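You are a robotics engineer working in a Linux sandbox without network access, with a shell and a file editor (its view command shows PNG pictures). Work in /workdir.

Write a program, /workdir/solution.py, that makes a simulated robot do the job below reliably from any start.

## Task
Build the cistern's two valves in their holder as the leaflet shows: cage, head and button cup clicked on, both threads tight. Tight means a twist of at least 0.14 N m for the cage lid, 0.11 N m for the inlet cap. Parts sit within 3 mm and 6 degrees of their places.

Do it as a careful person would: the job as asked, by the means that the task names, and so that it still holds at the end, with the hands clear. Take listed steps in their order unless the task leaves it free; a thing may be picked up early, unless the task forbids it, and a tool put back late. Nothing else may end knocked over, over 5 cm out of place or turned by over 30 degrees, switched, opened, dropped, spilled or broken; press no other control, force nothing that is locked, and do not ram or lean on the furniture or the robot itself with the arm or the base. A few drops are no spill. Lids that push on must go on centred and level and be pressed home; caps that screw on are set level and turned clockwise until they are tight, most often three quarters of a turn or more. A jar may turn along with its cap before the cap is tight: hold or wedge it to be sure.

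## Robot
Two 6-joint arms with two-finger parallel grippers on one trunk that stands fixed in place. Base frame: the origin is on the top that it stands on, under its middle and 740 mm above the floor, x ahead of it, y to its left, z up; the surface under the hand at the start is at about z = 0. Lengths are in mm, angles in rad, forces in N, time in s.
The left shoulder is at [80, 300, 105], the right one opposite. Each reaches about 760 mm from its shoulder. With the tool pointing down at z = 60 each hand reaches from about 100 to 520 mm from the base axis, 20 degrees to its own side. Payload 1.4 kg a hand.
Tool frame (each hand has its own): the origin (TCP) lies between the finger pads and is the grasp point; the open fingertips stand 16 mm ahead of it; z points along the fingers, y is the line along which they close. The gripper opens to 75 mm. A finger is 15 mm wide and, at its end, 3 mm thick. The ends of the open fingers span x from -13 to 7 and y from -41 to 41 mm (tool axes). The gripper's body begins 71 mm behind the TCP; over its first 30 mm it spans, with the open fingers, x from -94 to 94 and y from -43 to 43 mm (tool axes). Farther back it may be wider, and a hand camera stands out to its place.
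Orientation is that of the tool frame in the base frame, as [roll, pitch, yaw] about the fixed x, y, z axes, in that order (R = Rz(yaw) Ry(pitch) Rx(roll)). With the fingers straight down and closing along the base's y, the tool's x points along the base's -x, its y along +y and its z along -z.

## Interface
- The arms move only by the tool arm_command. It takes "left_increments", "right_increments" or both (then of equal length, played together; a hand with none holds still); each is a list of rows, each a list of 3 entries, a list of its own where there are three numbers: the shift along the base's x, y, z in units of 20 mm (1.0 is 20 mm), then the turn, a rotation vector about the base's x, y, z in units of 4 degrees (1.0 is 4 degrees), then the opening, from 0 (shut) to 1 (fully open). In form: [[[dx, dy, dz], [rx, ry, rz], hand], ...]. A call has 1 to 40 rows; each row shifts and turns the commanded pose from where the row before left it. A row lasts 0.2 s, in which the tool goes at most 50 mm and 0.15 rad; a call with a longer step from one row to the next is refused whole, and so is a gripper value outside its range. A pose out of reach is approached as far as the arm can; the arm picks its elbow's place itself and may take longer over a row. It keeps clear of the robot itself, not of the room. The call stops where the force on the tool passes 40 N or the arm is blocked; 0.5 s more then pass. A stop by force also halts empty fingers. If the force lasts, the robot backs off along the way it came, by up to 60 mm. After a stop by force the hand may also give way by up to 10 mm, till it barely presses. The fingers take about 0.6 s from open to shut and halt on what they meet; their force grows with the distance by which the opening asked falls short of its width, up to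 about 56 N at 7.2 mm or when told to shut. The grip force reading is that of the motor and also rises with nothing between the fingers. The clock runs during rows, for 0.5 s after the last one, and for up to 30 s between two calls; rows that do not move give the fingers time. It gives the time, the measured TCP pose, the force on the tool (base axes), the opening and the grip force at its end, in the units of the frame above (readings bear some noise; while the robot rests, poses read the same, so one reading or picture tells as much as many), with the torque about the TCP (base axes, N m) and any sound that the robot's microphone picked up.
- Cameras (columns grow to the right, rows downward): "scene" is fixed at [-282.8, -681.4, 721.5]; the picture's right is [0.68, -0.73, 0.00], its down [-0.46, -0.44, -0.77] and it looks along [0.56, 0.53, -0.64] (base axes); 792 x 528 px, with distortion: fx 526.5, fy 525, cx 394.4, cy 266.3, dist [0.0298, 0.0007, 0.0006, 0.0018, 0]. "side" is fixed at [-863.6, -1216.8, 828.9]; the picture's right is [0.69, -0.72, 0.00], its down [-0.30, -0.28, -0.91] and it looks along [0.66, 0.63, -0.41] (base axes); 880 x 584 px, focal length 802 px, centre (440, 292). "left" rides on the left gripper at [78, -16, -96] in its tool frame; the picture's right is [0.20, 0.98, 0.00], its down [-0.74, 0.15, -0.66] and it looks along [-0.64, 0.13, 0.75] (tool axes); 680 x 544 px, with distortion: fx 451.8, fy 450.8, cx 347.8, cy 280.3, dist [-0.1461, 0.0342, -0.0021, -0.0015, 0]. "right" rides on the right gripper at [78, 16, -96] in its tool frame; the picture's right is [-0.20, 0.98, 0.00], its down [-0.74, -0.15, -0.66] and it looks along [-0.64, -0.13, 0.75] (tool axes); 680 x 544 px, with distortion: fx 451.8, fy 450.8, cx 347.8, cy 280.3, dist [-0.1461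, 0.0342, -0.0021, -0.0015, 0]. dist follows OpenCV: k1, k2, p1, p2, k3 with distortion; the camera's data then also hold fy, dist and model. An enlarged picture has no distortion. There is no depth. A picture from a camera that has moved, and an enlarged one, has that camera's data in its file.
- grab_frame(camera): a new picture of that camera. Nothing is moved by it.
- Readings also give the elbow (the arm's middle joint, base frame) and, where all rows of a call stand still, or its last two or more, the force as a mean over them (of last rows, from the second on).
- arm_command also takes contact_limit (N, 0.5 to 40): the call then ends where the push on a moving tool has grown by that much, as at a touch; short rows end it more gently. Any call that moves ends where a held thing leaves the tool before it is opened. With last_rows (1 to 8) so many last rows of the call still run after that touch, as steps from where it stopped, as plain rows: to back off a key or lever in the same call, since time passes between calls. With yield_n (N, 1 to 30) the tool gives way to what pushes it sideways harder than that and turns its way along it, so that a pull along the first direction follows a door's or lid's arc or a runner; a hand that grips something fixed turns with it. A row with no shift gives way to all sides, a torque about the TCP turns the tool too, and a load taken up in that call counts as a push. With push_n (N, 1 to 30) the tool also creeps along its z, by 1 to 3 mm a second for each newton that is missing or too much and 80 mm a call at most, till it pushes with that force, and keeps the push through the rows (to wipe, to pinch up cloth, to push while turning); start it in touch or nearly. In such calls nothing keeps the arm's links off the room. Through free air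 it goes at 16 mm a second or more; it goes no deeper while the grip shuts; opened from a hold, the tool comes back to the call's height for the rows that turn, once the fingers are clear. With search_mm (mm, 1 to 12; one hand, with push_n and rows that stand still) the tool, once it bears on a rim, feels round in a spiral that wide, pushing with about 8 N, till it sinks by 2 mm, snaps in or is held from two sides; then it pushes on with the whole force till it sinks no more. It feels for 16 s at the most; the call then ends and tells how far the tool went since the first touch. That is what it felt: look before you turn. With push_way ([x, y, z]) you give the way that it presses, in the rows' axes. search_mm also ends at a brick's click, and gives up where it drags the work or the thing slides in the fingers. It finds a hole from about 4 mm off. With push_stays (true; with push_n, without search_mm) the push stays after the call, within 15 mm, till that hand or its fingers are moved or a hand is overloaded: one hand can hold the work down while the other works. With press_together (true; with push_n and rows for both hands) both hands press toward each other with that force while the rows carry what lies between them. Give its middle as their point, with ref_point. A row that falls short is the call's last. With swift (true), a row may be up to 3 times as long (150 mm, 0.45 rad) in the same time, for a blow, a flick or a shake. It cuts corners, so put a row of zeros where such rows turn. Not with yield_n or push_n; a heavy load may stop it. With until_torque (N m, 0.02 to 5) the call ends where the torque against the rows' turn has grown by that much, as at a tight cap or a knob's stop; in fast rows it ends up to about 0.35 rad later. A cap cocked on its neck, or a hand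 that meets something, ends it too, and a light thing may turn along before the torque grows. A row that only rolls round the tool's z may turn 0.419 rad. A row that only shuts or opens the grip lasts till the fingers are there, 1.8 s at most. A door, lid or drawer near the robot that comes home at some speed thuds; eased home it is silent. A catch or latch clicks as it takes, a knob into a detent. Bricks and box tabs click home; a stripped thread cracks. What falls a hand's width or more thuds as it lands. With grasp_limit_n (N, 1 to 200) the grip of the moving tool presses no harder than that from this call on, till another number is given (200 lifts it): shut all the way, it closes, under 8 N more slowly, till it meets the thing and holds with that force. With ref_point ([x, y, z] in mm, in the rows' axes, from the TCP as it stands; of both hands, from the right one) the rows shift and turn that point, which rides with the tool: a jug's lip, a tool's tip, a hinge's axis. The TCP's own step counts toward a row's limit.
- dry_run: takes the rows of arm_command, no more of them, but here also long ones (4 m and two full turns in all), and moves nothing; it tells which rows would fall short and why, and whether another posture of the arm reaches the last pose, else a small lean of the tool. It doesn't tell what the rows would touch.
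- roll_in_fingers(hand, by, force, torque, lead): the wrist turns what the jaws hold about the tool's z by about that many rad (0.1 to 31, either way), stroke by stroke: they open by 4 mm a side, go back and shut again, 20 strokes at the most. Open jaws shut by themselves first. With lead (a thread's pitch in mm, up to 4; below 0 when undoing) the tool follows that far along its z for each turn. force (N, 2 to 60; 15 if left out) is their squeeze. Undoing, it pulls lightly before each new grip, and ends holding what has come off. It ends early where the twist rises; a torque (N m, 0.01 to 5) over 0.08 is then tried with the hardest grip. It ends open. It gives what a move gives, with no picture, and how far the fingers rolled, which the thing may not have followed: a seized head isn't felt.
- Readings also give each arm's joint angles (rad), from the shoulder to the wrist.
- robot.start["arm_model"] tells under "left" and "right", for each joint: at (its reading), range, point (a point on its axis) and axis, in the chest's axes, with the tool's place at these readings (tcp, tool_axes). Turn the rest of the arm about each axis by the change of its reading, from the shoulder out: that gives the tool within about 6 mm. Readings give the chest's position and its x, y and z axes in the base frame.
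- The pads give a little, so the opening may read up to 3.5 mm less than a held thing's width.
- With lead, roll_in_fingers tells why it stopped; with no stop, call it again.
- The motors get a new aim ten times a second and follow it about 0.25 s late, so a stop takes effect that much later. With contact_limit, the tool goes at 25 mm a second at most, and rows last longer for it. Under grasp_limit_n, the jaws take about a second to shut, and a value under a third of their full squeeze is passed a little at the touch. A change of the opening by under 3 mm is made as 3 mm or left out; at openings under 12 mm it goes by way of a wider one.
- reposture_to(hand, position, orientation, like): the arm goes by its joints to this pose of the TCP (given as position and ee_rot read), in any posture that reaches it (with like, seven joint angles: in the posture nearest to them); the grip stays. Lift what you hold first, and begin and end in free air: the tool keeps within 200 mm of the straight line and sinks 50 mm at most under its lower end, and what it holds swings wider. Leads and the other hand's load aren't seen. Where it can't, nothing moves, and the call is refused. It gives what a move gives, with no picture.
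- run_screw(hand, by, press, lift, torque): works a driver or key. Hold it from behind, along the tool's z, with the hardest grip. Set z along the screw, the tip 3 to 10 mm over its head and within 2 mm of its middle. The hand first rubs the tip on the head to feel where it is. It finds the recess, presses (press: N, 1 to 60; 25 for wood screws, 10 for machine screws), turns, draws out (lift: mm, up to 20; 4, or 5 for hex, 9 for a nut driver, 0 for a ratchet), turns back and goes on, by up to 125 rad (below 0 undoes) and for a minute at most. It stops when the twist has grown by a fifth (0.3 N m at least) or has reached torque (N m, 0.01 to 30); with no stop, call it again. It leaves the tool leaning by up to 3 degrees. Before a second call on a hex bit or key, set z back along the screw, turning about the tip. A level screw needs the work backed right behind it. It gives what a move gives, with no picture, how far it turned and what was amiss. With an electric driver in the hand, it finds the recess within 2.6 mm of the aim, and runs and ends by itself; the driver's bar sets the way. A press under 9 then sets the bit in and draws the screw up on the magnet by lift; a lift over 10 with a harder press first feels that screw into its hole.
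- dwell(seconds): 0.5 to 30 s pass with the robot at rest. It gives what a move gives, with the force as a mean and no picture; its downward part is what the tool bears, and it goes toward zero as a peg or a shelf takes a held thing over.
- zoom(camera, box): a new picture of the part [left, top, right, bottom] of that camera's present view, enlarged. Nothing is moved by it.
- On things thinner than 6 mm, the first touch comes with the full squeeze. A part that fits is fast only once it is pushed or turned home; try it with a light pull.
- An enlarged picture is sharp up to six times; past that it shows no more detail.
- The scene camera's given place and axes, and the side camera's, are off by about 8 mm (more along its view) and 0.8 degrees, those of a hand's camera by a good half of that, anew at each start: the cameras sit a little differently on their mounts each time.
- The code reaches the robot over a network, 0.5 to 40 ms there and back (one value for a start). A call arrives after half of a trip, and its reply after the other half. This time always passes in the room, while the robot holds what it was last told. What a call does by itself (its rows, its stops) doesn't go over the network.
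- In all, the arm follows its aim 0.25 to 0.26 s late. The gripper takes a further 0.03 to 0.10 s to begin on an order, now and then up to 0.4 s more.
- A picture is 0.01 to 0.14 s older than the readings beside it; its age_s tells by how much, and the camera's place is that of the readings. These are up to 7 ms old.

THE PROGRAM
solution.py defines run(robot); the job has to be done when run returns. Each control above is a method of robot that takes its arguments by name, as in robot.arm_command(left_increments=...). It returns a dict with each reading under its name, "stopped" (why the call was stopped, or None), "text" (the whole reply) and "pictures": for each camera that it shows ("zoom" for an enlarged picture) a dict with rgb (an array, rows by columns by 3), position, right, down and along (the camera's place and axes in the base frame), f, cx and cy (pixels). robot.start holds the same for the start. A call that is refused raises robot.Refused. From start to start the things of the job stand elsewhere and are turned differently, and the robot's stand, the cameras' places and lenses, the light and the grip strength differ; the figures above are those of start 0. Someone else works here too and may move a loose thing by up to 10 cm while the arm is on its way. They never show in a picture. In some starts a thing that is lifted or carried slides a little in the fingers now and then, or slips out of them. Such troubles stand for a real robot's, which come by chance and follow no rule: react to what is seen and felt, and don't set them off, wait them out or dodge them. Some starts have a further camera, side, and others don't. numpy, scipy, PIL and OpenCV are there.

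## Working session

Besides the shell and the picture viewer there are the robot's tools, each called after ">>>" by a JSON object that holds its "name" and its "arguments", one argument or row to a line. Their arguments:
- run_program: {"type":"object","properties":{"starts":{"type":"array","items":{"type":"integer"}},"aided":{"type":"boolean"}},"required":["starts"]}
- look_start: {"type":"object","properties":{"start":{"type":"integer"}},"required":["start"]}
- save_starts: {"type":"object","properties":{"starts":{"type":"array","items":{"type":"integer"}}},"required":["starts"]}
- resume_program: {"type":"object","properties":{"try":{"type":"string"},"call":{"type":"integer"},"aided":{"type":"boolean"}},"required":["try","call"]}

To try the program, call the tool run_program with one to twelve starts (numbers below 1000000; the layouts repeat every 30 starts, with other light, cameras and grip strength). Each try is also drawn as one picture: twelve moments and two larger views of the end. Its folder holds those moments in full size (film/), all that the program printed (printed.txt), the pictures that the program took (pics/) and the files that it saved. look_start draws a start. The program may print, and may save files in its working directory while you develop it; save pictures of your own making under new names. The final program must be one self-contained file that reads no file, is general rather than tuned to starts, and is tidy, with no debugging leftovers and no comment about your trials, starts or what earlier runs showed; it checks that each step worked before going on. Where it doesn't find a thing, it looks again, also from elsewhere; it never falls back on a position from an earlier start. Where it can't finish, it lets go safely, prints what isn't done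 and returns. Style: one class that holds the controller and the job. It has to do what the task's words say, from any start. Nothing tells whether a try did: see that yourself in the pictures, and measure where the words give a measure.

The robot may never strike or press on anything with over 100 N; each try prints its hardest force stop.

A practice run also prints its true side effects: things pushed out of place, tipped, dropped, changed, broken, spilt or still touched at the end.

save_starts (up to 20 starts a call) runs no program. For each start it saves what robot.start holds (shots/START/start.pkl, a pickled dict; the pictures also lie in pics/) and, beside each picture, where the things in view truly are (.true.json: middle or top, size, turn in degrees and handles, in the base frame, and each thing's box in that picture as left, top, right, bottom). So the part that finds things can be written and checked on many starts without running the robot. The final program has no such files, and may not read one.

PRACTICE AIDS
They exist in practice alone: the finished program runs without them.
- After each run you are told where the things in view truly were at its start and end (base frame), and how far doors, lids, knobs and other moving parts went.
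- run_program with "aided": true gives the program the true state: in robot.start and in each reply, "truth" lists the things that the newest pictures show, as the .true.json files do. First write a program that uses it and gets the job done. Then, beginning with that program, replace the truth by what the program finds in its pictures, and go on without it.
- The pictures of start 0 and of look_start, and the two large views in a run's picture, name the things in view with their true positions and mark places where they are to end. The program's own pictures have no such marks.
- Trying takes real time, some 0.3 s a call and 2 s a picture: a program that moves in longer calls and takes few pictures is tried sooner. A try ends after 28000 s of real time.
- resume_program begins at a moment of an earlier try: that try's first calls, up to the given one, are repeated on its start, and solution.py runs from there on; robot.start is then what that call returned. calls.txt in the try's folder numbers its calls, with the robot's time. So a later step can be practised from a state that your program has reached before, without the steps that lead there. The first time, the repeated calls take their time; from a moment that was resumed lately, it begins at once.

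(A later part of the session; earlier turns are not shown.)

```bash
cd /workdir; cat src/1_base.py
```

```text
"""Builds the cistern's inlet valve and flush valve in their holder.

The hand cameras fit shape models to everything on the table. The same sightings calibrate the arms, whose
readings are a few degrees off. Each part is then picked up, measured in the fingers, set on its place and
checked, in the leaflet's order. Lengths are in mm, angles in rad and poses are 4 x 4 matrices.
"""
from functools import lru_cache
from itertools import islice, product
from types import SimpleNamespace
from typing import NamedTuple

import cv2
import numpy as np
from scipy import sparse
from scipy.sparse.linalg import spsolve
from scipy.spatial.transform import Rotation

cv2.setNumThreads(1)

# ---------------------------------------------------------------- the robot

HANDS = ('left', 'right')
ARM_BASE = {'left': (60, 300, 0), 'right': (60, -300, 0)}
UPPER_ARM, FOREARM, ELBOW_BEND, WRIST, HAND_LENGTH, TCP_OFFSET = 264, 252.24, .2402, 74, 166.3, 44
JOINT_MIN = np.array([-2.58, -1.535, .3, -1.535, -1.535, -2.059])
JOINT_MAX = np.array([2.58, 2.059, 3.054, 1.535, 1.535, 2.059])
# Expected size of an arm's errors: joint offsets, tilt and shift of its base and of its tool, sag of 4 joints.
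ARM_ERRORS = np.array([.025] * 6 + [.02, .02, 5, 5, 5] + [.006, .006, 2, 2, 2] + [.001, .001, .006, .006])
PLAY = np.array([.003] * 3 + [.6] * 3)      # what remains of the tool's pose error once these are known
STIFFNESS = np.array([80, 80, 80, 10, 10, 10])   # of the joints, N m / rad
FRICTION = np.array([.002, .003, .0035, .003, .003, .0035])     # how far a moving joint trails its aim
FULL_OPENING = 75
# Cross sections of a finger: z, front x, back x, and the inner and outer y beyond half the opening.
FINGER = np.array([[14.35, 4.94, -5.77, 0, 2.92], [.85, 4.98, -18.2, .04, 5.25], [-13.4, 5.33, -31, .9, 7.7],
                   [-50.5, 5.13, -66.8, 3.55, 23.45], [-57.3, 3.8, -95, 3.24, 24.45]])
BODY_ROW = 470                              # below this row a hand camera sees its own gripper

# ---------------------------------------------------------------- the things


def sleeve(inner, outer, height, chamfer, lead=1.5):
    """The half cross section of a ring that is alike at both ends."""
    foot = [(inner, lead), (inner + lead, 0), (outer - chamfer, 0), (outer, chamfer)]
    return foot + [(r, height - z) for r, z in foot[::-1]]


# Round parts: colour and half cross section (radius, height), standing the way they are built in.
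PARTS = {
    'large gasket': ('black', sleeve(21, 28, 11, 1.2)),
    'small gasket': ('black', sleeve(12, 20, 10, 1.2)),
    'inlet riser': ('grey', [(0, 22), (10, 22), (11.5, 23.5), (11.5, 32), (19.6, 32), (19.6, 37.1), (13.1, 37.1),
                             (13.1, 87.1), (10.5, 87.1), (10.5, 190), (8.5, 192), (0, 192)]),
    'valve seat': ('white', [(0, 22), (18.9, 22), (20.4, 23.5), (20.4, 33.3), (28, 33.3), (28, 40.6), (23.4, 40.6),
                             (23.4, 49.6), (22, 51), (5.1, 51), (5.1, 150.8), (2.9, 153), (0, 153)]),
    'height ring': ('red', [(12.2, 0), (16.9, 0), (16.9, 14), (12.2, 14), (10.9, 12.7), (10.9, 1.3)]),
    'flush seal': ('red', [(5.6, 1.1), (6.7, 0), (21, 0), (21, 3.8), (9.3, 3.8), (9.3, 16), (6.4, 16), (5.6, 15.2)]),
    'lift tube': ('grey', [(5.5, 1.3), (6.8, 0), (17, 0), (17, 3.6), (11, 3.6), (11, 84.7), (9.7, 86), (6.3, 86),
                           (5.5, 85.2)]),
    'inlet float': ('blue', sleeve(11.3, 27, 48, 2.5, 1.8)),
    'flush float': ('yellow', sleeve(11.6, 21.5, 36, 1.5)),
    'inlet head': ('white', [(0, 19), (11, 19), (11, 1.3), (12.3, 0), (16, 0), (16, 20), (21, 20), (21, 26), (18, 26),
                             (18, 37), (17, 38), (14.8, 38), (14.8, 25), (0, 25)]),
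    'valve cage': ('white', [(24.1, 1.4), (25.5, 0), (28, 0), (28, 106), (24, 106), (24, 119), (23, 120), (20, 120),
                             (20, 104), (24.1, 104)]),
    'inlet diaphragm': ('orange', [(0, 0), (12.4, 0), (13.4, 1), (13.4, 4.2), (6, 4.2), (6, 25.6), (4.9, 26.7),
                                   (0, 26.7)]),
    'inlet cap': ('grey', [(0, 27), (7, 27), (7, 12.8), (18.5, 12.8), (18.5, 1.2), (19.7, 0), (22.5, 0), (22.5, 15),
                           (11, 15), (11, 28.6), (9.6, 30), (0, 30)]),
    'cage lid': ('blue', [(9, 12.6), (24.5, 12.6), (24.5, 1), (25.5, 0), (28, 0), (28, 15.5), (13, 15.5), (13, 26.8),
                          (11.8, 28), (9, 28)]),
    'button cup': ('chrome', [(0, 13), (13.5, 13), (13.5, 1.2), (14.7, 0), (16.8, 0), (16.8, 14), (25, 14), (25, 27),
                              (22.8, 27), (21.6, 25.8), (21.6, 15.1), (0, 15.1)]),
    'full flush ring': ('chrome', sleeve(9.4, 21, 22, 1.3, 1.3)),
    'half flush stud': ('green', [(0, 0), (7.5, 0), (8.9, 1.4), (8.9, 29.6), (7.5, 31), (0, 31)]),
}
PEGS = {'inlet riser': 7.5, 'valve seat': 12.8}     # half side of the square peg under the part
PEG_LENGTH = 22
SOFT = ('flush seal', 'inlet diaphragm')            # squashed by the fingers
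FLANGE = 3.8                                        # the thickness of the flush seal's flange
GASKETS = ('large gasket', 'small gasket')          # soft rings, taken by their wall
HOLDER_TOP = 40
FLUSH, INLET = 68, -68                              # the sockets along the holder, whose x axis points to the leaflet
BLOCKS = {'flush block': (14, 218), 'inlet block': (8.5, -213)}     # half side of the socket, y beside the holder
LEAFLET_WIDTH, LEAFLET_HEIGHT, LEAFLET_LEAN = 425, 305, .54


class Step(NamedTuple):
    on: str             # what the part goes on
    seat: float         # the height of its foot there, once it is home
    entry: float        # the height at which the two first meet
    joint: str          # laid, peg, slid, tight, click or thread
    holds: tuple        # the heights at which the fingers may take it
    force: float        # their squeeze
    y: float = 0


# The leaflet's steps in their order.
STEPS = {
    'large gasket': Step('holder', HOLDER_TOP, 43, 'laid', (7.8,), 10, FLUSH),
    'small gasket': Step('holder', HOLDER_TOP, 43, 'laid', (7.5,), 10, INLET),
    'inlet riser': Step('holder', 18, 50, 'peg', (70, 100, 120, 140, 160), 40, INLET),
    'valve seat': Step('holder', 18, 51, 'peg', (100, 85, 115, 70, 130), 40, FLUSH),
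    'height ring': Step('inlet riser', 87, 192, 'slid', (8,), 20),
    'flush seal': Step('valve seat', 51, 153, 'tight', (12,), 14),
    'lift tube': Step('valve seat', 67, 153, 'slid', (45, 60, 72), 25),
    'inlet float': Step('inlet riser', 101, 192, 'slid', (28, 38), 20),
    'flush float': Step('lift tube', 3.6, 86, 'slid', (20, 28), 20),
    'inlet head': Step('inlet riser', 173.7, 192, 'click', (23, 33.5), 45),
    'valve cage': Step('valve seat', 41, 153, 'click', (75, 90, 60), 45),
    'inlet diaphragm': Step('inlet head', 25.7, 38, 'laid', (21,), 8),
    'inlet cap': Step('inlet head', 26.5, 52.4, 'thread', (8, 22.5), 17),
    'cage lid': Step('valve cage', 107.4, 120, 'thread', (8, 22.5), 17),
    'button cup': Step('cage lid', 15.5, 28, 'click', (19,), 45),
    'full flush ring': Step('button cup', 15.1, 27, 'laid', (19, 11), 20),
    'half flush stud': Step('full flush ring', 0, 22, 'laid', (28, 16), 15),
}

TIGHT = {'inlet cap': .11, 'cage lid': .14}         # the twist that is asked for, N m
FREE_TWIST = .08                                    # what is felt as a rule while a cap runs free

# Hues as log(red / green) and log(blue / green), both taken relative to the table.
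HUES = {'table': (0, 0), 'plain': (.28, -.01), 'wood': (.52, -.36), 'red': (1.28, -.01), 'orange': (.84, -.86),
        'yellow': (.46, -1.28), 'green': (-.5, -.5), 'blue': (-.35, .47)}
TABLE_HUE = (-.29, -.04, 4.7)
BRIGHTNESS = {'black': (-9, -.3), 'grey': (-1.05, .7), 'white': (-.6, 9), 'chrome': (-9, 9)}
SURE, FOUND, TRACKED = .72, .6, .5           # the quality of a fit beyond doubt, of a new thing's and of a known one's
# How far a thing may be from the pose that it is noted at: turns and shifts about x (where its top points), y and z.
STANDING = (.003, .003, 10, 100, 100, .2)
LYING = (1, .03, 10, 100, 100, 1.5)
LOOSE = (.3, .2, 10, 100, 100, 10)
BUILT_IN = (.06, .06, .1, 2, 2, 2)
SETTLED = (.008, .008, .03, .8, .8, .5)
IN_HAND = (.012, .05, .08, 2, .5, 2)        # y along the fingers' closing line, z along the part

CELLS = np.mgrid[0:860:25, -850:851:25, 8:9].reshape(3, -1).T.astype(float)        # the table as it is searched

# ---------------------------------------------------------------- poses


def shift(x, y=None, z=None):
    """Translation by (x, y, z), or by an array of such vectors."""
    p = np.asarray(x, float) if y is None else np.stack(np.broadcast_arrays(x, y, z), -1)
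    pose = np.tile(np.eye(4), p.shape[:-1] + (1, 1))
    pose[..., :3, 3] = p
    return pose


def turn(axis, angle):
    """Rotation about 'x', 'y' or 'z' by an angle or an array of angles."""
    i, j = {'x': (1, 2), 'y': (2, 0), 'z': (0, 1)}[axis]
    pose = np.tile(np.eye(4), np.shape(angle) + (1, 1))
    pose[..., i, i] = pose[..., j, j] = np.cos(angle)
    pose[..., j, i] = np.sin(angle)
    pose[..., i, j] = -pose[..., j, i]
    return pose


def twist(e):
    """Pose from a rotation vector and a shift."""
    e = np.asarray(e, float)
    pose = shift(e[..., 3:])
    pose[..., :3, :3] = Rotation.from_rotvec(e[..., :3].reshape(-1, 3)).as_matrix().reshape(e.shape[:-1] + (3, 3))
    return pose


def change(a, b):
    """Turn and shift, in base axes, that take pose a to pose b."""
    spin = b[..., :3, :3] @ np.swapaxes(a[..., :3, :3], -1, -2)
    spin = Rotation.from_matrix(spin.reshape(-1, 3, 3)).as_rotvec().reshape(spin.shape[:-1])
    return np.concatenate([spin, b[..., :3, 3] - a[..., :3, 3]], -1)


def changed(pose, e):
    """The pose after a turn about its own origin and a shift, both in base axes."""
    out = twist(e) @ pose
    out[..., :3, 3] = pose[..., :3, 3] + np.asarray(e)[..., 3:]
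    return out


def unspun(pose, like):
    """The pose turned about its own z axis to be as like the other as it can."""
    d = inverse(like) @ pose
    return pose @ turn('z', np.arctan2(d[..., 0, 1] - d[..., 1, 0], d[..., 0, 0] + d[..., 1, 1]))


def heading(pose):
    """The turn about the vertical that takes x to where the pose's z axis points."""
    return turn('z', np.arctan2(pose[..., 1, 2], pose[..., 0, 2]))


def inverse(pose):
    return np.linalg.inv(pose)


def apply(pose, points):
    points = np.asarray(points, float)
    if points.ndim == 1:
        return pose[..., :3, :3] @ points + pose[..., :3, 3]
    return points @ np.swapaxes(pose[..., :3, :3], -1, -2) + pose[..., None, :3, 3]


def adjoint(pose):
    """Carries a small twist from the frame 'pose' into the frame that 'pose' is given in."""
    out = np.zeros(pose.shape[:-2] + (6, 6))
    out[..., :3, :3] = out[..., 3:, 3:] = pose[..., :3, :3]
    out[..., 3:, :3] = np.cross(pose[..., :3, 3:], pose[..., :3, :3], axis=-2)
    return out


def norm(v):
    return np.linalg.norm(v, axis=-1)


def unit(v):
    return v / (norm(v)[..., None] + 1e-12)


def wrap(angle, period=2 * np.pi):
    return (angle + period / 2) % period - period / 2


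def leaning(azimuth, tilt):
    """Tool pointing down, its fingers leaning by tilt towards the azimuth (camera on the low side)."""
    return turn('z', azimuth) @ turn('y', np.pi - np.asarray(tilt))


# ---------------------------------------------------------------- arm kinematics

def other_hand(hand):
    return HANDS[1 - HANDS.index(hand)]


def links(hand, q):
    """Frames at the shoulder, elbow, two wrist joints and the tool for joint angles q."""
    q = np.moveaxis(q, -1, 0)
    shoulder = shift(ARM_BASE[hand]) @ turn('z', q[0]) @ shift(20, 0, 105) @ turn('y', q[1])
    elbow = shoulder @ shift(0, 0, UPPER_ARM) @ turn('y', q[2] - ELBOW_BEND)
    pitch = elbow @ shift(0, 0, FOREARM) @ turn('y', q[3] + ELBOW_BEND)
    yaw = pitch @ shift(0, 0, WRIST) @ turn('x', q[4])
    return shoulder, elbow, pitch, yaw, yaw @ turn('z', q[5]) @ shift(TCP_OFFSET, 0, HAND_LENGTH)


def forward(hand, q):
    return links(hand, q)[-1]


def joints(hand, pose):
    """Joint angles for tool poses; poses out of reach give a straight elbow, which is out of range."""
    x, y, z = np.moveaxis(apply(pose, (-TCP_OFFSET, 0, -HAND_LENGTH)) - ARM_BASE[hand], -1, 0)
    base = np.arctan2(y, x)
    m = turn('z', -base) @ pose
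    pitch = np.arctan2(m[..., 0, 2], m[..., 2, 2]) % (2 * np.pi)
    out, up = np.hypot(x, y) - 20 - WRIST * np.sin(pitch), z - 105 - WRIST * np.cos(pitch)
    bend = np.arccos(np.clip((out ** 2 + up ** 2 - UPPER_ARM ** 2 - FOREARM ** 2) / (2 * UPPER_ARM * FOREARM), -1, 1))
    lift = np.arctan2(out, up) - np.arctan2(FOREARM * np.sin(bend), UPPER_ARM + FOREARM * np.cos(bend))
    return np.stack([base, lift, bend + ELBOW_BEND, pitch - lift - bend - ELBOW_BEND,
                     -np.arcsin(np.clip(m[..., 1, 2], -1, 1)), np.arctan2(m[..., 1, 0], m[..., 1, 1])], -1)


def joint_margin(q):
    return np.minimum(q - JOINT_MIN, JOINT_MAX - q).min(-1)


def joint_errors(q, errors):
    """How far the joints truly are from their readings: an offset, and sag under the weight they carry."""
    upper, fore, pitch = q[..., 1], q[..., 1] + q[..., 2] - ELBOW_BEND, q[..., 1:4].sum(-1)
    wrist = np.sin(pitch) * (.9 + .57 * np.cos(q[..., 4]))
    elbow = wrist + 4.85 * np.sin(fore)
    zero = 0 * wrist
    load = np.stack([zero, elbow + 8.25 * np.sin(upper), elbow, wrist, .57 * np.cos(pitch) * np.sin(q[..., 4]), zero], -1)
    return errors[..., :6] + load * errors[..., [16, 16, 17, 18, 19, 19]]


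def mount_errors(hand, errors):
    """Where the arm's base and its tool truly are, relative to where they should be."""
    def pose(e):
        return twist(np.insert(e, 2, 0, axis=-1))
    return shift(ARM_BASE[hand]) @ pose(errors[..., 6:11]) @ inverse(shift(ARM_BASE[hand])), pose(errors[..., 11:16])


def true_links(hand, q, errors):
    base, tool = mount_errors(hand, errors)
    *frames, last = links(hand, q + joint_errors(q, errors))
    return [base @ frame for frame in (*frames, last @ tool)]


def true_pose(hand, q, errors):
    return true_links(hand, q, errors)[-1]


def bend(hand, q, force, point=(0, 0, 0)):
    """How far the joints' aims must pass q for that point of the tool to press with the force."""
    nudged = forward(hand, q[..., None, :] + 1e-3 * np.eye(6))
    return (apply(nudged, point) - apply(forward(hand, q), point)[..., None, :]) @ force / STIFFNESS


def stretch(hand, q, force):
    """How far the tool's aim lies from the tool while that presses down with the force."""
    return norm((forward(hand, q + bend(hand, q, (0, 0, -force))) - forward(hand, q))[..., :3, 3])


def true_joints(hand, pose, errors):
    """The joint readings at which the tool truly is at the pose."""
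    base, tool = mount_errors(hand, errors)
    q = joints(hand, inverse(base) @ pose @ inverse(tool))
    return q - joint_errors(q - errors[:6], errors)
```

```bash
cd /workdir; cat src/7_act.py
```

```text
    # ------------------------------------------------------------ handling

    def pick(self, name, plan):
        hand, thing = plan.hand, self.known[name]
        planned, step = thing.pose, STEPS[name]
        place = self.place_of(name) @ shift(0, 0, step.entry - step.seat) if plan.rest is None else plan.rest
        outward = np.arctan2(*(place[:2, 3] - ARM_BASE[hand][:2])[::-1])
        later = shift(place[:3, 3] + (0, 0, 30)) @ leaning(outward, .7)
        self.make_way(hand, [later, plan.standoff, planned @ plan.hold], place[:3, 3])
        self.travel(hand, true_joints(hand, plan.standoff, self.errors[hand]), plan.opening)
        for within in (2.5, 1.):
            fit = self.observe(hand).fits.get(name)
            if self.known.get(name) is not thing or norm(change(planned, thing.pose)[3:]) > 12:
                raise Setback('it is no longer where it was')
            if within > 2 and fit and quality(fit) < TRACKED:
                self.forget(name)
                raise Setback('it does not look as expected')
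            self.glide(hand, unspun(thing.pose, planned) @ plan.hold)
            if self.settle(hand, unspun(thing.pose, planned) @ plan.hold, within) > within + 2.5:
                self.shunned[hand].append(self.posture(hand))
                raise Setback('the hand does not get there')
        self.set_opening(hand, 0, grasp_limit_n=step.force)
        self.trace('gripped', self.width(hand), plan.width, self.reading[hand + '_grip_force'])
        if not self.grips(hand, name, plan.width):
            self.let_go(hand, plan.opening)
            self.forget(name)
            raise Setback('the fingers missed it')
        grip = inverse(self.tool(hand)) @ self.known.pop(name).pose
        middle = apply(grip, (0, 0, apply(inverse(grip), pad_point(name))[2]))
        centred = middle * (1, 0, 1) + inverse(plan.hold)[:3, 3] * (0, 1, 0)
        level = twist([*np.cross(grip[:3, 2], unit(grip[:3, 2] * (1, 0, 1))), 0, 0, 0])
        self.held = SimpleNamespace(name=name, hand=hand, width=plan.width, origin=thing.pose, drag=0,
                                    grip=shift(centred) @ level @ shift(-middle) @ grip)
        if not self.is_on(name, thing.pose):
            self.lift(LIFT)

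    def grips(self, hand, name, width):
        return -(8 if name in SOFT else 4) < self.width(hand) - width < 3

    def lift(self, height):
        """Raises the held part by that height, or right off its place if it is on it, and measures it."""
        hand, step = self.held.hand, STEPS[self.held.name]
        x, y, z = (inverse(self.place_of(self.held.name)) @ self.held_pose())[:3, 3]
        if np.hypot(x, y) < 15:
            height = step.entry - step.seat + ABOVE - z
        if height > 0:
            self.glide(hand, shift(0, 0, height) @ self.tool(hand))
        self.measure_held()

    def let_go(self, hand, opening):
        """Opens the fingers and draws the hand back."""
        self.set_opening(hand, opening)
        self.held = None
        self.glide(hand, self.way_out(hand, self.tool(hand), opening, self.room(hand))[1])

    def height_on(self, place):
        """How high the held part is above a place."""
        return (inverse(place) @ self.held_pose())[2, 3]

    def carry_to(self, pose, within=None, pace=.4):
        """Moves the held part in a straight line, and settles it there if a tolerance is given."""
        hand, tool = self.held.hand, pose @ inverse(self.held.grip)
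        self.glide(hand, tool, pace)
        if within:
            self.settle(hand, tool, within, self.held.grip[:3, 3])

    def bear_on(self, place, force, moves=np.eye(4)[None], pace=.3):
        """Presses the held part down on its place, as high as it now stands, while it makes those moves."""
        poses = place @ shift(0, 0, self.height_on(place)) @ moves
        return self.press(self.held.hand, poses @ inverse(self.held.grip), force, self.held.grip[:3, 3], pace)

    def put_down(self, rest):
        name, hand = self.held.name, self.held.hand
        place, drop = self.plan_release(rest)
        tools = shift(0, 0, [drop, 10 + ABOVE]) @ place @ inverse(self.held.grip)
        self.make_way(hand, tools, place[:3, 3])
        self.travel(hand, true_joints(hand, tools[-1], self.errors[hand]))
        self.measure_held()
        self.carry_to(shift(0, 0, 6 + drop) @ place, 1.5)
        self.carry_to(shift(0, 0, drop - 2) @ place, pace=.15)
        self.known[name] = self.add_thing(name, place, STANDING if place[2, 2] > .99 else LYING)
        self.let_go(hand, min(self.held.width + RELEASE + 6, FULL_OPENING))
        self.observe(hand)

    def loosen_stack(self, name):
        """The parts under this one have some play and may have moved; they are measured afresh."""
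        for below in self.built:
            thing = self.known[below]
            if norm(thing.pose[:2, 3] - self.place_of(name)[:2, 3]) < 60:
                self.known[below] = self.add_thing(below, thing.pose, SETTLED)

    def bring_over(self, rim, rise):
        """Brings the held part high over its place, in view of the other hand. Gives its spin on the place, and the
        height at which it is to be let go."""
        name, hand = self.held.name, self.held.hand
        for _ in range(3):
            (place, drop), grip = self.plan_release(None), self.held.grip
            spin = inverse(self.place_of(name)) @ place
            tools = shift(0, 0, [rim + 3, drop, rise + ABOVE]) @ place @ inverse(grip)
            self.make_way(hand, tools, apply(place, (0, 0, rim + 3)), shape(name).radius, name in PEGS)
            self.travel(hand, true_joints(hand, tools[-1], self.errors[hand]))
            self.loosen_stack(name)
            self.measure_held(apply(place, (0, 0, rise + ABOVE - 5)))
            if norm(change(grip, self.held.grip)[:3]) < .12:
                break
        return spin, drop

    def line_up(self, spin, height):
        """Brings the held part over its place until the pictures show it there; gives the place."""
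        name = self.held.name
        for _ in range(3):
            self.carry_to(self.place_of(name) @ spin @ shift(0, 0, height), .9)
            part = self.measure_held(apply(self.place_of(name), (0, 0, height + 5))).pose
            off = change(np.eye(4), inverse(self.place_of(name) @ spin) @ part)
            if norm(off[3:5]) < 1.1 and norm(off[:3]) < .025:
                break
        return self.place_of(name) @ spin

    def lower(self, place, rim, goal, near):
        """Lowers the held part past the rim of its place to the goal, or until it stops near that, with as much force
        as it needs. Where it catches on the rim, it is raised a little and tried slightly aside."""
        held, joint = self.held, STEPS[self.held.name].joint
        aside, tries, force, stalled, way = place, 0, 0, False, self.rng.uniform(0, 7)
        wiggle = np.array([0, .06, 0, -.06, 0] if joint == 'peg' else [0])
        while (height := self.height_on(place)) > goal + .7:
            at_rim = height > rim - 6
            stride = 0 if stalled else min(5 if abs(height - rim) < 6 else 15, height - goal + 2)
            if stalled:
                self.bear_on(aside, force, turn('z', wiggle * (1 + tries / 3) if at_rim else [0]))
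            elif force:
                self.bear_on(aside, force, shift(0, 0, [-stride / 2, -stride]))
            else:
                self.carry_to(aside @ shift(0, 0, height - stride), pace=.15)
            x, y, z = (inverse(place) @ self.held_pose())[:3, 3]
            self.trace('  lower', force, np.array([x, y, z]), self.width(held.hand))
            stalled = z > height - 1.5
            if np.hypot(x, y) > 6 + force / 4:
                return False
            if not stalled:
                force = 0 if at_rim else min(max(force + .5 * (z - height + stride), 0), 28) * (force > 0)
                held.drag = force
            elif z < goal + near and (force or not at_rim):
                break
            elif force < (8 if at_rim else 28 if joint in ('tight', 'slid') else 12):
                force += 4
            elif tries == 4 or not at_rim:
                return False
            else:
                aside = place @ shift(apply(turn('z', way + 2.4 * tries), (.5 + .3 * tries, 0, 0)))
                self.bear_on(place, 0)
                self.carry_to(aside @ shift(0, 0, rim + 3), 1)
                tries, force, stalled = tries + 1, 0, False
        return True

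    def press_home(self, place):
        """Presses the held part ever harder: till it clicks if it is to, else well beyond the force it slides with."""
        name, drag = self.held.name, self.held.drag
        for force in np.arange(drag + 4.5, 36 if STEPS[name].joint == 'click' else min(drag + 10, 33), 4):
            if name in self.fastened or not self.bear_on(place, force):
                break
            self.trace('  press', force, self.height_on(place), np.array(self.reading[self.held.hand + '_ft_force']))
        self.bear_on(place, 2)

    def push_down(self, place):
        """Gets the seal well onto its rod. A gripped seal jams there, so the open fingertips push it on by its flange."""
        held, step = self.held, STEPS[self.held.name]
        for force in (10, 14):
            if self.height_on(place) > step.entry - step.seat - 13:
                self.bear_on(place, force, shift(0, 0, [-1, -2]))
        self.bear_on(place, 0)
        height = self.height_on(place)
        self.set_opening(held.hand, held.width + 5)
        corners = apply(inverse(held.grip), [(x, 0, FINGER[0, 0]) for x in FINGER[0, 1:3]])
        held.grip = held.grip @ shift(np.average(corners, 0, np.exp(-corners[:, 2])) - (0, 0, FLANGE))
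        self.carry_to(place @ shift(0, 0, height + 1.5), 1)
        return self.lower(place, np.inf, 0, 3.5)

    def set_on(self):
        """Brings the held part to its place and lowers it there. Gives the place and the height to let go at."""
        name, step = self.held.name, STEPS[self.held.name]
        rise = step.entry - step.seat
        rim = PEG_LENGTH if step.joint == 'peg' else rise
        near = {'click': 7, 'thread': 14, 'tight': 2}.get(step.joint, 2 if name in GASKETS else 3.5)
        if self.is_on(name, self.held_pose()):
            place = unspun(self.place_of(name), self.held_pose())
            _, (drop,) = self.placing(self.held.hand, name, None, (inverse(self.place_of(name)) @ place @ inverse(self.held.grip))[None], self.held.width)
            self.lower(place, rim, rim - 6 if step.joint == 'tight' else drop, near)
            return place, drop
        for _ in range(2):
            spin, drop = self.bring_over(rim, rise)
            place = self.line_up(spin, rise + 4)
            if rim < rise:
                place = self.line_up(spin, rim + 4)
            if self.lower(place, rim, rim - 6 if step.joint == 'tight' else drop, near):
                return place, drop
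            self.bear_on(place, 0)
            self.carry_to(place @ shift(0, 0, rise + ABOVE))
            self.watching[other_hand(self.held.hand)], self.boldness = None, self.boldness + 1
        raise Setback('it does not go on')

    def insert(self):
        joint = STEPS[self.held.name].joint
        place, drop = self.set_on()
        if joint == 'thread':
            self.screw_on()
            return self.release()
        if joint == 'tight' and self.push_down(place) or joint in ('peg', 'click') or joint == 'slid' and self.held.drag and not drop:
            self.press_home(place)
        if not drop or self.held.drag:
            self.bear_on(place, 0)
        self.trace('down', self.height_on(place), drop)
        self.release()

    def release(self):
        """Lets go of the held part on its place and checks it there."""
        name, hand = self.held.name, self.held.hand
        self.loosen_stack(name)
        place = unspun(self.place_of(name), self.held_pose())
        self.last_seen[name] = SimpleNamespace(name=name, pose=place @ shift(0, 0, max(self.height_on(place), 0)))
        self.let_go(hand, min(self.held.width + RELEASE, FULL_OPENING))
        if not self.check(name):
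            self.look_again(name)

    def twist_on(self):
        """The torque with which the held part resists a clockwise turn, along with the joints' friction."""
        hand = self.held.hand
        lever = (self.tool(hand) - self.held_pose())[:3, 3] / 1000
        return (self.reading[hand + '_moment'] + np.cross(lever, self.reading[hand + '_ft_force']))[2]

    def regrip(self, tools):
        """Lets go of the cap, swings the fingers round it through those poses and takes it again."""
        held, hand = self.held, self.held.hand
        place = unspun(self.place_of(held.name), self.held_pose())
        self.bear_on(place, 0)
        raised = shift(0, 0, max(self.height_on(place), 0))
        self.set_opening(hand, held.width + RELEASE)
        self.press(hand, raised @ tools, 0, (0, 0, 0), 1)
        self.settle(hand, raised @ tools[-1], 1.6)
        self.set_opening(hand, 0, grasp_limit_n=STEPS[held.name].force)
        held.grip = inverse(self.tool(hand)) @ unspun(place @ raised, self.held_pose())
        if not self.grips(hand, held.name, held.width):
            raise Setback('the fingers missed it')

    def turn_cap(self, way, most):
        """Turns the held cap in strokes by at most that angle, clockwise if the way is -1. Tells whether it got tight:
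        whether the twist has risen over that of the free run by much more than is asked, or by well more for long."""
        name, hand = self.held.name, self.held.hand
        place, spins = unspun(self.place_of(name), self.held_pose()), turn('z', way * np.arange(-20, 21) * .1)
        tools = place @ spins @ inverse(self.held.grip)
        room = pack(self.scenery() + solids_of(name, place))
        free = np.isfinite(self.strain(hand, shift(0, 0, 2) @ tools, self.held.width + RELEASE, room))
        last = 20 + min(np.cumprod(free[21:]).sum(), 16)
        first = max(20 - np.cumprod(free[19::-1]).sum(), last - 22)
        if last - first < 4:
            raise Setback('there is no room to turn it')
        self.make_way(hand, tools[[20, *range(first, last, 4), last]], place[:3, 3])
        now, twists, rise = 20, self.twists.setdefault(name, []), np.zeros(1)
        while most > 0:
            if last - now < 2:
                self.regrip(tools[first:now][::-1])
                now = first
            stride, force = (2, 1) if rise[-1] > .05 else (4, 3 * (way < 0))
            stride = min(stride, last - now)
            self.bear_on(place, force, spins[now + 1:now + stride + 1], 1)
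            now, most = now + stride, most - stride * .1
            if way < 0:
                twists.append(self.twist_on())
                rise = np.array(twists[-5:]) - (np.percentile(twists, 40) if len(twists) > 8 else FREE_TWIST)
                if rise[-2:].sum() > 2 * 1.8 * TIGHT[name] or rise.sum() > 5 * 1.35 * TIGHT[name]:
                    return True
        return False

    def screw_on(self):
        """Screws the held cap tight. If it jams on the way it is cocked, and is screwed off again."""
        name = self.held.name
        self.checkpoint('thread ' + name)
        tight = self.turn_cap(-1, 25)
        self.trace('twists', np.round(self.twists[name], 2).tolist())
        self.bear_on(unspun(self.place_of(name), self.held_pose()), 0)
        self.loosen_stack(name)
        self.measure_held(apply(self.place_of(name), shape(name).middle))
        if self.height_on(self.place_of(name)) > 3.2:
            self.turn_cap(1, 7)
            del self.twists[name]
            self.lift(0)
            raise Setback('the thread does not take')
        if tight:
            self.fastened.add(name)

    def check(self, name):
        """Tells whether the part shows on its place or rod. It counts as built in only if it is right down and fast."""
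        step, model = STEPS[name], shape(name)
        place = unspun(self.place_of(name), self.last_seen[name].pose)
        spot = apply(place, model.middle + (0, 0, (self.last_seen[name].pose - place)[2, 3] / 2))
        views = [self.watch(hand, spot if self.watching[hand] else None) for hand in HANDS]
        heights = np.arange(3.5, step.entry - step.seat + 3, 3.5)
        fits = [best_fit(lambda start: fit_shape(view, name, start, shift(apply(start, model.middle)), BUILT_IN,
                                                 self.obstacles()), view, place, (2.5,), heights) for view in views]
        best = max(filter(None, fits), key=lambda fit: quality(fit) * (.5 + fit.share), default=None)
        self.trace('check', *[fit and quality(fit) for fit in fits])
        for view, fit in zip(views, fits):
            view.fits[name] = fit
        if not best or quality(best) < TRACKED:
            return False
        self.known[name] = thing = self.add_thing(name, best.pose, BUILT_IN)
        del self.last_seen[name]
        for view, fit in zip(views, fits):
            if fit and quality(fit) >= TRACKED and norm(change(fit.pose, best.pose)[3:]) < 4:
                self.add_sighting(view, thing, fit)
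        self.adjust(views[0])
        self.play[views[1].shot.hand] = views[1].shot.play
        off = change(np.eye(4), unspun(inverse(self.place_of(name)) @ thing.pose, np.eye(4)))
        self.trace('  off', off)
        if off[5] + model.radius * norm(off[:2]) > (2.6 if name in GASKETS else 3) or norm(off[3:5]) > 2.8:
            raise Setback('it is not right down')
        if step.joint in ('click', 'thread') and name not in self.fastened:
            raise Setback('it is not fast')
        self.built.append(name)
        return True

    def look_again(self, name):
        """Checks a part's place from two new sides; if it is not there, it has fallen and may lie any way up."""
        self.boldness += 1
        spot = apply(self.last_seen[name].pose, shape(name).middle)
        for hand in HANDS:
            self.watching[hand] = None
            self.make_way(other_hand(hand), [self.tool(other_hand(hand))], spot)
        if not self.check(name):
            self.astray.add(name)
            self.suspect(spot, 150, 4)
            raise Setback('it is not on its place')

    # ------------------------------------------------------------ the job

    def leave_start(self):
        for hand in HANDS:
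            self.observe(hand)
            x, y, z = self.read_pose(hand)[:3, 3]
            self.send(hand, joints(hand, shift([x - 10, x - 40], y, [z + 35, z + 125]) @ leaning(0, [.2, .6])))

    def still_holds(self):
        """Checks that the held part is still between the fingers; if not, it is to be looked for under them."""
        held = self.held
        self.call('dwell', seconds=1)
        if not self.grips(held.hand, held.name, held.width):
            self.astray.add(held.name)
            self.suspect(self.held_pose()[:3, 3], 150, 4)
            self.suspect(held.origin[:3, 3], 100, 2)
            self.held = None
        return self.held is not None

    def back_off(self):
        """Draws empty hands away from what they are close to."""
        for hand in HANDS:
            room, opening = self.room(hand), self.width(hand)
            if not self.load(hand) and self.gap(hand, self.posture(hand)[None], [opening], room)[0] < 12:
                cost, clear = self.way_out(hand, self.tool(hand), opening, room)
                self.glide(hand, clear if np.isfinite(cost) else shift(0, 0, 12) @ self.tool(hand))

    def set_aside(self):
        """Puts the held part down wherever its hold allows."""
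        origin = self.held.origin
        for rest in self.free_rests(self.held.name, origin) + [origin]:
            try:
                self.plan_release(rest)
            except Setback:
                continue
            return self.put_down(rest)
        raise Setback('there is no place to put it down')

    def build_in(self, name):
        setbacks = self.boldness = 0
        for _ in range(16):
            if name in self.built:
                return
            try:
                if setbacks:
                    self.back_off()
                if self.held and self.is_on(name, self.held_pose()):
                    self.release()
                elif self.held and self.still_holds():
                    self.lift(15)
                    if setbacks % 2:
                        self.insert()
                    else:
                        self.set_aside()
                elif name not in self.known:
                    self.survey([name], 10)
                    if name not in self.known:
                        self.astray.add(name)
                        raise Setback('it is nowhere to be seen')
                else:
                    plan = self.plan(name)
                    self.trace('plan', name, plan)
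                    self.pick(name, plan)
                    if plan.rest is None:
                        self.insert()
                    else:
                        self.put_down(plan.rest)
            except Setback as setback:
                self.trace('SETBACK', name, setback)
                setbacks, self.boldness = setbacks + 1, self.boldness + .3
                if setbacks > MAXSET:
                    break
        raise Setback(name)
```

```bash
cd /workdir; cat src/4_core.py src/6_plan.py
```

```text
class Setback(Exception):
    """Something went otherwise than planned; the step can be tried again."""


class Stop(Setback):
    """A move ended early."""


class ValveBuilder:
    """The controller and the job."""

    def __init__(self, robot):
        self.robot, self.reading = robot, dict(robot.start)
        self.rng = np.random.default_rng(0)
        self.aim = {hand: self.posture(hand) for hand in HANDS}         # the joint angles last asked for
        self.lead = {hand: np.zeros(6) for hand in HANDS}               # by how much they must pass those wanted
        self.opening = {hand: FULL_OPENING for hand in HANDS}
        self.errors = {hand: np.zeros(len(ARM_ERRORS)) for hand in HANDS}
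        self.play = {hand: np.zeros(6) for hand in HANDS}
        self.tables = {hand: [np.array(TABLE_HUE)] for hand in HANDS}   # the table's hue in each picture
        self.watching = {hand: None for hand in HANDS}                  # the shot of a hand that watches the holder
        self.shunned = {hand: [] for hand in HANDS}                     # postures near which a move has ended early
        self.held, self.boldness = None, 0                              # chance is mixed into choices after setbacks
        self.shots, self.things, self.sightings, self.glimpses = [], [], [], []
        self.known, self.last_seen, self.leaflet = {}, {}, None
        self.built, self.fastened = [], set()                           # parts on their places; those clicked or tight
        self.twists = {}                                                # what was felt while each cap was turned
        self.unseen, self.hints, self.astray = np.ones(len(CELLS)), [], set()       # where and how to search
        self.stated_mount, self.mount, self.viewpoints = {}, {}, {}
        for hand in HANDS:
            view = make_view(robot.start['pictures'][hand], self.tables[hand][0])
            self.tables[hand] = [view.table]
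            self.stated_mount[hand] = inverse(view.pose) @ self.read_pose(hand)
            self.mount[hand], _ = fit_fingers(view, self.stated_mount[hand], self.width(hand))
            self.viewpoints[hand] = self.viewpoints_among(hand, self.rng.uniform(JOINT_MIN, JOINT_MAX, (120000, 6)))

    # ------------------------------------------------------------ moving

    def call(self, control, **arguments):
        try:
            reply = getattr(self.robot, control)(**arguments)
        except self.robot.Refused as refusal:
            raise Setback(str(refusal)) from refusal
        self.reading.update(reply)
        if self.held and any(sound in reply['text'].partition('heard:')[2] for sound in ('snap', 'click')):
            self.fastened.add(self.held.name)
        return reply

    def read_pose(self, hand):
        return twist([*Rotation.from_euler('xyz', self.reading[hand + '_ee_rot']).as_rotvec(),
                      *self.reading[hand + '_position']])

    def posture(self, hand):
        return joints(hand, self.read_pose(hand))

    def width(self, hand):
        return self.reading[hand + '_width']

    def load(self, hand):
        return self.held if self.held and self.held.hand == hand else None

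    def tool(self, hand):
        """Where the tool truly is."""
        return changed(true_pose(hand, self.posture(hand), self.errors[hand]), self.play[hand])

    def held_pose(self):
        return self.tool(self.held.hand) @ self.held.grip

    def posture_for(self, hand, pose):
        q = true_joints(hand, changed(pose, -self.play[hand]), self.errors[hand])
        if joint_margin(q).min() < .01:
            raise Setback('the place is out of reach')
        return q

    def send(self, hand, aims, pace=1., openings=None, hard=False, **options):
        """Takes the joints' aims through the given ones, in rows that are short enough. A hard press is built up in
        short calls, since a long one would count as blocked."""
        rows, batch, self.watching[hand] = [], 3 if hard else 40, None
        for aim, opening in zip(aims, [self.opening[hand]] * len(aims) if openings is None else openings):
            poses = forward(hand, np.linspace(self.aim[hand], aim, 11))
            steps = change(poses[:-1], poses[1:])
            count = int(10 * max(norm(steps[:, 3:]).max() / 36, norm(steps[:, :3]).max() / .13) / pace) + 1
            poses = forward(hand, np.linspace(self.aim[hand], aim, count + 1))
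            widths = opening + np.fix(np.linspace(self.opening[hand] - opening, 0, count + 1)[1:] / 10) * 10
            rows += [[(step[3:] / 20).tolist(), (np.degrees(step[:3]) / 4).tolist(), float(width / FULL_OPENING)]
                     for step, width in zip(change(poses[:-1], poses[1:]), widths)]
            self.aim[hand], self.opening[hand] = aim, opening
        for i in range(0, len(rows), batch):
            reply = self.call('arm_command', **{hand + '_increments': rows[i:i + batch]}, **options)
            if reply['stopped'] or 'out of reach' in reply['text']:
                self.aim[hand], self.lead[hand] = self.posture(hand), np.zeros(6)
                self.shunned[hand] += [] if hard else [self.posture(hand)]
                self.call('reposture_to', hand=hand, position=reply[hand + '_position'], orientation=reply[hand + '_ee_rot'],
                          like=reply[hand + '_joint angles'])
                raise Stop(reply['stopped'] or 'the arm cannot get there')

    def glide(self, hand, pose, pace=.4):
        """Moves the tool in a straight line."""
        start = self.tool(hand)
        way = change(start, pose)
        count = int(max(norm(way[3:]) / 34, norm(way[:3]) / .12) / pace) + 1
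        postures = self.posture_for(hand, changed(start, way * np.linspace(0, 1, count + 1)[1:, None]))
        self.send(hand, postures + self.lead[hand] + FRICTION * np.tanh((postures - self.posture(hand)) / .004))

    def settle(self, hand, pose, within=1., point=(0, 0, 0)):
        """Corrects the aim until the tool, judged at that point of it, rests close enough to the pose. Gives how
        far off it remains."""
        goal = self.posture_for(hand, pose)
        for _ in range(5):
            off, short = change(self.tool(hand) @ shift(point), pose @ shift(point)), goal - self.posture(hand)
            if norm(off[3:] * (1, 1, .7)) < within and norm(off[:3]) < .015:
                break
            self.lead[hand] = np.clip(self.lead[hand] + .45 * short, -.035, .035)
            self.send(hand, [goal + self.lead[hand] + FRICTION * np.tanh(short / .004)])
        return norm(change(self.tool(hand) @ shift(point), pose @ shift(point))[3:])

    def press(self, hand, poses, force, point, pace=.3):
        """Takes the tool through the poses, its soft joints bent so that the point of it presses down. Tells whether
        the arm could give that force."""
        q = self.posture_for(hand, poses)
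        hard = stretch(hand, q[-1], force) > 95
        try:
            self.send(hand, q + self.lead[hand] + bend(hand, q, (0, 0, -force), point), .45 if hard else pace, hard=hard)
        except Stop:
            if not hard:
                raise
            return False
        return True

    def set_opening(self, hand, opening, **options):
        self.opening[hand] = opening
        self.send(hand, [self.aim[hand]] * 2, **options)

    def spheres(self, hand, q, opening, load=None):
        """The middles of the spheres that cover an arm and its load, the table of them, and the arm's frames."""
        frames, own = true_links(hand, q, self.errors[hand]), hand_spheres(hand)
        if load:
            part = part_spheres(load.name)
            own = np.r_[own, np.c_[apply(load.grip, part[:, :3]), part[:, 3:]]]
        middles = [apply(frames[-1], own[:, :3] + np.multiply.outer(opening, own[:, 5:] * (0, 1, 0)))]
        middles += [apply(frame, arm[:, :3]) for frame, arm in zip(frames, ARM_SPHERES)]
        return np.concatenate(middles, -2), np.vstack([own, *ARM_SPHERES]), frames

    def gap(self, hand, q, opening, room, load=None, weighted=False):
        """The room that the arm has in each posture; if weighted, relative to what each of its parts needs."""
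        middles, table, (shoulder, _, _, wrist, _) = self.spheres(hand, q, opening, load)
        gaps = sphere_gaps(middles, table[:, 3], room)
        own = slice(len(table) - sum(map(len, ARM_SPHERES)))
        near = apply(inverse(shoulder), middles[:, own])
        near[..., 2] -= np.clip(near[..., 2], 0, UPPER_ARM)
        gaps[:, own] = np.minimum(gaps[:, own], norm(near) - table[own, 3] - 45)
        column = middles[:, own] - ARM_BASE[hand]
        column[..., 2] -= np.clip(column[..., 2], 0, 120)
        gaps[:, own] = np.minimum(gaps[:, own], norm(column) - table[own, 3] - 78)
        ahead = ((wrist[:, :2, 3] - ARM_BASE[hand][:2]) * np.c_[np.cos(q[:, 0]), np.sin(q[:, 0])]).sum(1)
        return np.minimum((gaps / table[:, 4] if weighted else gaps).min(1), ahead - 40)

    def arm_solids(self, hand, q):
        shoulder, elbow, pitch, _, tool = true_links(hand, q, self.errors[hand])
        return [solid(shoulder, 0, 0, 0, 345, 66), solid(elbow @ shift(-28, 0, 0), 28, 0, -70, 315, 68),
                solid(pitch @ shift(-25, 0, 0), 25, 0, 0, 135, 66), solid(tool, 80, 40, -180, -45, 30),
                solid(tool @ shift(-25, 0, 0), 30, 45, -45, 25, 15)]

    def scenery(self, skip=None):
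        """Everything that a hand must keep off, as solids, but for the other arm."""
        things = [*self.known.values(), *self.last_seen.values()]
        solids = STAND + [s for thing in things if thing.name != skip for s in solids_of(thing.name, thing.pose)]
        if 'holder' not in self.known:
            return solids + [solid(shift(670, 0, 0), 200, 1200, 0, 900)]
        holder = self.known['holder'].pose
        solids += [solid(holder @ shift(600, 0, 0), 200, 1500, 0, 900), solid(holder @ shift(0, 900, 0), 900, 200, 0, 320)]
        if self.leaflet:
            front = holder @ self.leaflet.place @ turn('y', LEAFLET_LEAN)
            return solids + [solid(front @ shift(70, 0, 0), 74, LEAFLET_WIDTH / 2 + 10, -80, LEAFLET_HEIGHT + 10)]
        return solids + [solid(holder @ shift(100, 0, 0) @ turn('y', LEAFLET_LEAN) @ shift(100, 0, 0), 100, 320, -80, 320)]

    def room(self, hand, extra=()):
        other = other_hand(hand)
        carried = solids_of(self.held.name, self.held_pose()) if self.load(other) else []
        return pack(self.scenery() + self.arm_solids(other, self.posture(other)) + carried + list(extra))

    def travel(self, hand, goal, opening=None, extra=()):
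        """Moves the arm to a posture on a path that keeps off everything known."""
        room, load = self.room(hand, extra), self.load(hand)
        start = np.r_[self.posture(hand), self.width(hand)]
        goal = np.r_[goal, start[6] if opening is None else opening]

        def gap(q):
            return self.gap(hand, q[:, :6], q[:, 6], room, load)

        if gap(goal[None])[0] < 0:
            raise Setback('the place to go to is taken')
        path = find_path(gap, start, goal, 20, self.rng) or find_path(gap, start, goal, 10, self.rng)
        if not path:
            raise Setback('there is no free path')
        path = np.repeat(path[1:], 2, 0)
        self.play[hand], self.lead[hand] = np.zeros(6), self.lead[hand] / 2
        self.send(hand, path[:, :6] + self.lead[hand], .8 if load else 1, None if opening is None else path[:, 6])

    # ------------------------------------------------------------ choosing holds

    def place_of(self, name):
        """Where the part belongs, by what it goes on."""
        step = STEPS[name]
        return self.known[step.on].pose @ shift(0, step.y, step.seat)

    def is_on(self, name, pose):
        """Is a part at that pose already on its rod or neck, so that it can only go on from there?"""
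        step, off = STEPS[name], inverse(self.place_of(name)) @ pose
        return (step.joint not in ('laid', 'peg') and norm(off[:2, 3]) < 5 and off[2, 2] > .992
                and off[2, 3] < step.entry - step.seat - 4)

    def strain(self, hand, tools, opening, room, wanted=True, force=0):
        """How awkward each of the wanted tool poses is: infinite where it is out of reach or touches something."""
        q = true_joints(hand, tools, self.errors[hand])
        margin = joint_margin(q)
        if force:
            margin = np.minimum(margin, joint_margin(q + bend(hand, q, (0, 0, -force))) + .05)
        cost, ok = np.full(margin.shape, np.inf), (margin > .06) & wanted
        if ok.any():
            gap = self.gap(hand, q[ok], np.broadcast_to(opening, ok.shape)[ok], room, weighted=True)
            cost[ok] = np.where(gap > .6, 4 * np.exp(-abs(gap) / 1.2) + 4 * np.exp(-margin[ok] / .15), np.inf)
            if force:
                cost[ok] += (np.maximum(stretch(hand, q[ok], force) - 110, 0) / 25) ** 2
            for shunned in self.shunned[hand]:
                cost[ok] += 5 * np.exp(-(travel_distance(q[ok], shunned) / 120) ** 2)
        return cost

    def taking(self, hand, name, pose):
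        """The cost of each hold on the part at that pose, and the opening to come with."""
        kinds, room = grasps(name), pack(self.scenery(name) + solids_of(name, pose))
        tools = pose @ kinds.tools
        wide, narrow = (np.minimum(kinds.width + extra, FULL_OPENING) for extra in (24, 13))
        level = abs(tools[..., 2, 1]) < .55
        first = self.strain(hand, tools, wide, room, level)
        second = self.strain(hand, tools, narrow, room, level & (first > 1.2)) + .8
        return np.minimum(first, second) + 4 * tools[..., 2, 1] ** 2, np.where(first < second, wide, narrow)

    def placing(self, hand, name, rest, tools, width):
        """The cost of each hold for setting the part on its place or down at a rest, and how far above that the
        fingers must let go of it."""
        step, place = STEPS[name], self.place_of(name) if rest is None else rest
        rise, joint = (step.entry - step.seat, step.joint) if rest is None else (10, 'laid')
        room, tools = pack(self.scenery(name) + solids_of(name, place)), place @ tools
        opening = np.minimum(width + RELEASE, FULL_OPENING)
        above = self.strain(hand, shift(0, 0, rise + ABOVE) @ tools, opening, room, abs(tools[..., 2, 1]) < .55)
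        cost, drops = np.full(above.shape, np.inf), np.zeros(above.shape)
        for drop in {'laid': (0, 2.5), 'slid': (0, 3, *range(10, int(rise) - 25, 10))}.get(joint, (0,)):
            extra = .4 * (drop > 0) + drop / 40
            this = extra + self.strain(hand, shift(0, 0, drop) @ tools, opening, room,
                                       np.isfinite(above) & (cost > extra + .5), 25 * (joint in ('tight', 'click')))
            drops[this < cost], cost = drop, np.minimum(cost, this)
        if joint == 'thread':
            cost += 2 - clockwise_room(np.isfinite(cost)) / 4
        return cost + above + 4 * tools[..., 2, 1] ** 2, drops

    def way_out(self, hand, tool, opening, room):
        """The cost of the best straight way between a tool pose and a clear one nearby, and that pose."""
        back, up = -tool[:3, 2], np.array([0, 0, 1])
        ways = unit(np.array([back, back + up, up, back * (1, 1, .2)]))
        tools = shift(ways[:, None] * np.array([5, 11, 19, 29, 41, 55, 75, 100, 130])[:, None]) @ tool
        cost = np.maximum.accumulate(self.strain(hand, tools, opening, room), 1)[:, 5:].ravel()
        ends = tools[:, 5:].reshape(-1, 4, 4)
        gap = self.gap(hand, true_joints(hand, ends, self.errors[hand]), np.full(len(ends), opening), room)
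        cost += np.maximum(14 - gap, 0) / 2.5 + np.add.outer((0, .1, .3, .3), (0, .7, 1.4, 2.1)).ravel()
        return cost.min(), ends[cost.argmin()] if np.isfinite(cost.min()) else ends[0]

    def free_rests(self, name, pose):
        """Poses at clear spots of the table where a part taken at that pose can be put down to be taken anew."""
        spots = np.mgrid[130:560:20, -520:521:20, 60:61].reshape(3, -1).T.astype(float)
        spots = spots[self.on_table(spots)]
        room = pack(self.scenery(name))
        upright = name != 'inlet riser'
        states = ['upright'] * upright + ['lying'] * int(pose[2, 2] < .7 and 'lying' in rests(name))
        found = []
        for state in states:
            poses = shift(spots * (1, 1, 0))[:, None] @ turn('z', SPINS[::3] if state == 'lying' else [0]) @ rests(name)[state]
            poses = poses.reshape(-1, 4, 4)
            balls = part_spheres(name)[::3]
            middles = apply(poses, balls[:, :3])
            middles[..., 2] = np.maximum(middles[..., 2], 12)
            gap = sphere_gaps(middles, balls[:, 3], room, 70, table=False).min(1)
            cost = np.where(gap > 22, (70 - gap) / 15, np.inf) + norm(poses[:, :2, 3] - (330, 0)) / 150
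            for _ in range(8 if state == 'upright' else 14):
                if np.isfinite(cost.min()):
                    found.append(poses[cost.argmin()])
                    cost += 2 * np.exp(-(norm(poses[:, :3, 3] - found[-1][:3, 3]) / 110) ** 2) + 2 * (
                        state == 'lying') * (poses[:, :3, 2] @ found[-1][:3, 2] > .9)
        return found

    def plan(self, name):
        """The hand and hold to take a part with, and the rest to take it to if no hold serves both where it is and
        where it belongs."""
        kinds, pose = grasps(name), self.known[name].pose
        on = self.is_on(name, pose)
        if on:
            self.known[name].pose = self.known[name].prior = pose = unspun(pose, self.place_of(name))
        first, openings = map(np.array, zip(*(self.taking(hand, name, pose) for hand in HANDS)))
        first += kinds.cost[:, None] + self.rng.uniform(0, .01 + self.boldness, first.shape)
        last = np.array([self.placing(hand, name, None, kinds.tools, kinds.width)[0] for hand in HANDS])
        turns = np.min([np.roll(last, k, -1) for k in range(0, 1 if on else len(SPINS), 6 if name in PEGS else 1)], 0)
        costs, stops = [first + turns], [None]
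        if costs[0].min() > 5 and not on:
            stops += self.free_rests(name, pose)
            there = [np.array([self.taking(hand, name, rest)[0].min(1) for hand in HANDS]) for rest in stops[1:]]
            onward = [(cost + kinds.cost + last.min(2)).min() for cost in there]
            for cost, direct in zip(there, onward):
                further = min((cost + kinds.cost + other).min() + beyond for other, beyond in zip(there, onward))
                costs.append(first + cost[..., None] + min(direct, further + 4) + 2.5)
        costs, best = np.array(costs), None
        room, lifted = pack(self.scenery()), pack(self.scenery(name))
        for index in np.argsort(costs, axis=None)[:120]:
            stop, side, kind, spin = index = np.unravel_index(index, costs.shape)
            if not np.isfinite(costs[index]) or best and costs[index] > best.cost - .3:
                break
            hand, hold, opening = HANDS[side], kinds.tools[kind, spin], openings[side, kind, spin]
            cost, standoff = self.way_out(hand, pose @ hold, opening, room)
            cost += self.strain(hand, shift(0, 0, [12, 25, LIFT]) @ pose @ hold, kinds.width[kind, 0], lifted).max()
            if costs[index] + cost / 2 < (best.cost if best else np.inf):
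                best = SimpleNamespace(cost=costs[index] + cost / 2, hand=hand, hold=hold, opening=opening,
                                       width=kinds.width[kind, 0], standoff=standoff, rest=stops[stop])
        if not best:
            raise Setback('no hand can take it')
        return best

    def plan_release(self, rest):
        """The held part's pose when it is let go, with its best spin, and the tool's way out from there."""
        held, name = self.held, self.held.name
        place = self.place_of(name) if rest is None else rest
        spins = SPINS[::6] if name in PEGS and rest is None else SPINS
        if rest is not None and rest[2, 2] < .7:
            spins = spins + np.arctan2(held.grip[1, 0], held.grip[1, 1])
        tools = turn('z', spins) @ inverse(held.grip)
        costs, drops = self.placing(held.hand, name, rest, tools, np.array(held.width))
        costs += travel_distance(true_joints(held.hand, place @ tools, self.errors[held.hand]), self.posture(held.hand)) / 1500
        room, opening, best = pack(self.scenery() + solids_of(name, place)), min(held.width + RELEASE, FULL_OPENING), None
        for i in np.argsort(costs)[:min(6, np.isfinite(costs).sum())]:
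            cost, _ = self.way_out(held.hand, shift(0, 0, drops[i]) @ place @ tools[i], opening, room)
            if costs[i] + cost / 2 < (best[0] if best else np.inf):
                best = costs[i] + cost / 2, place @ turn('z', spins[i]), drops[i]
        if not best:
            raise Setback('it cannot be set down with this hold')
        return best[1:]
```

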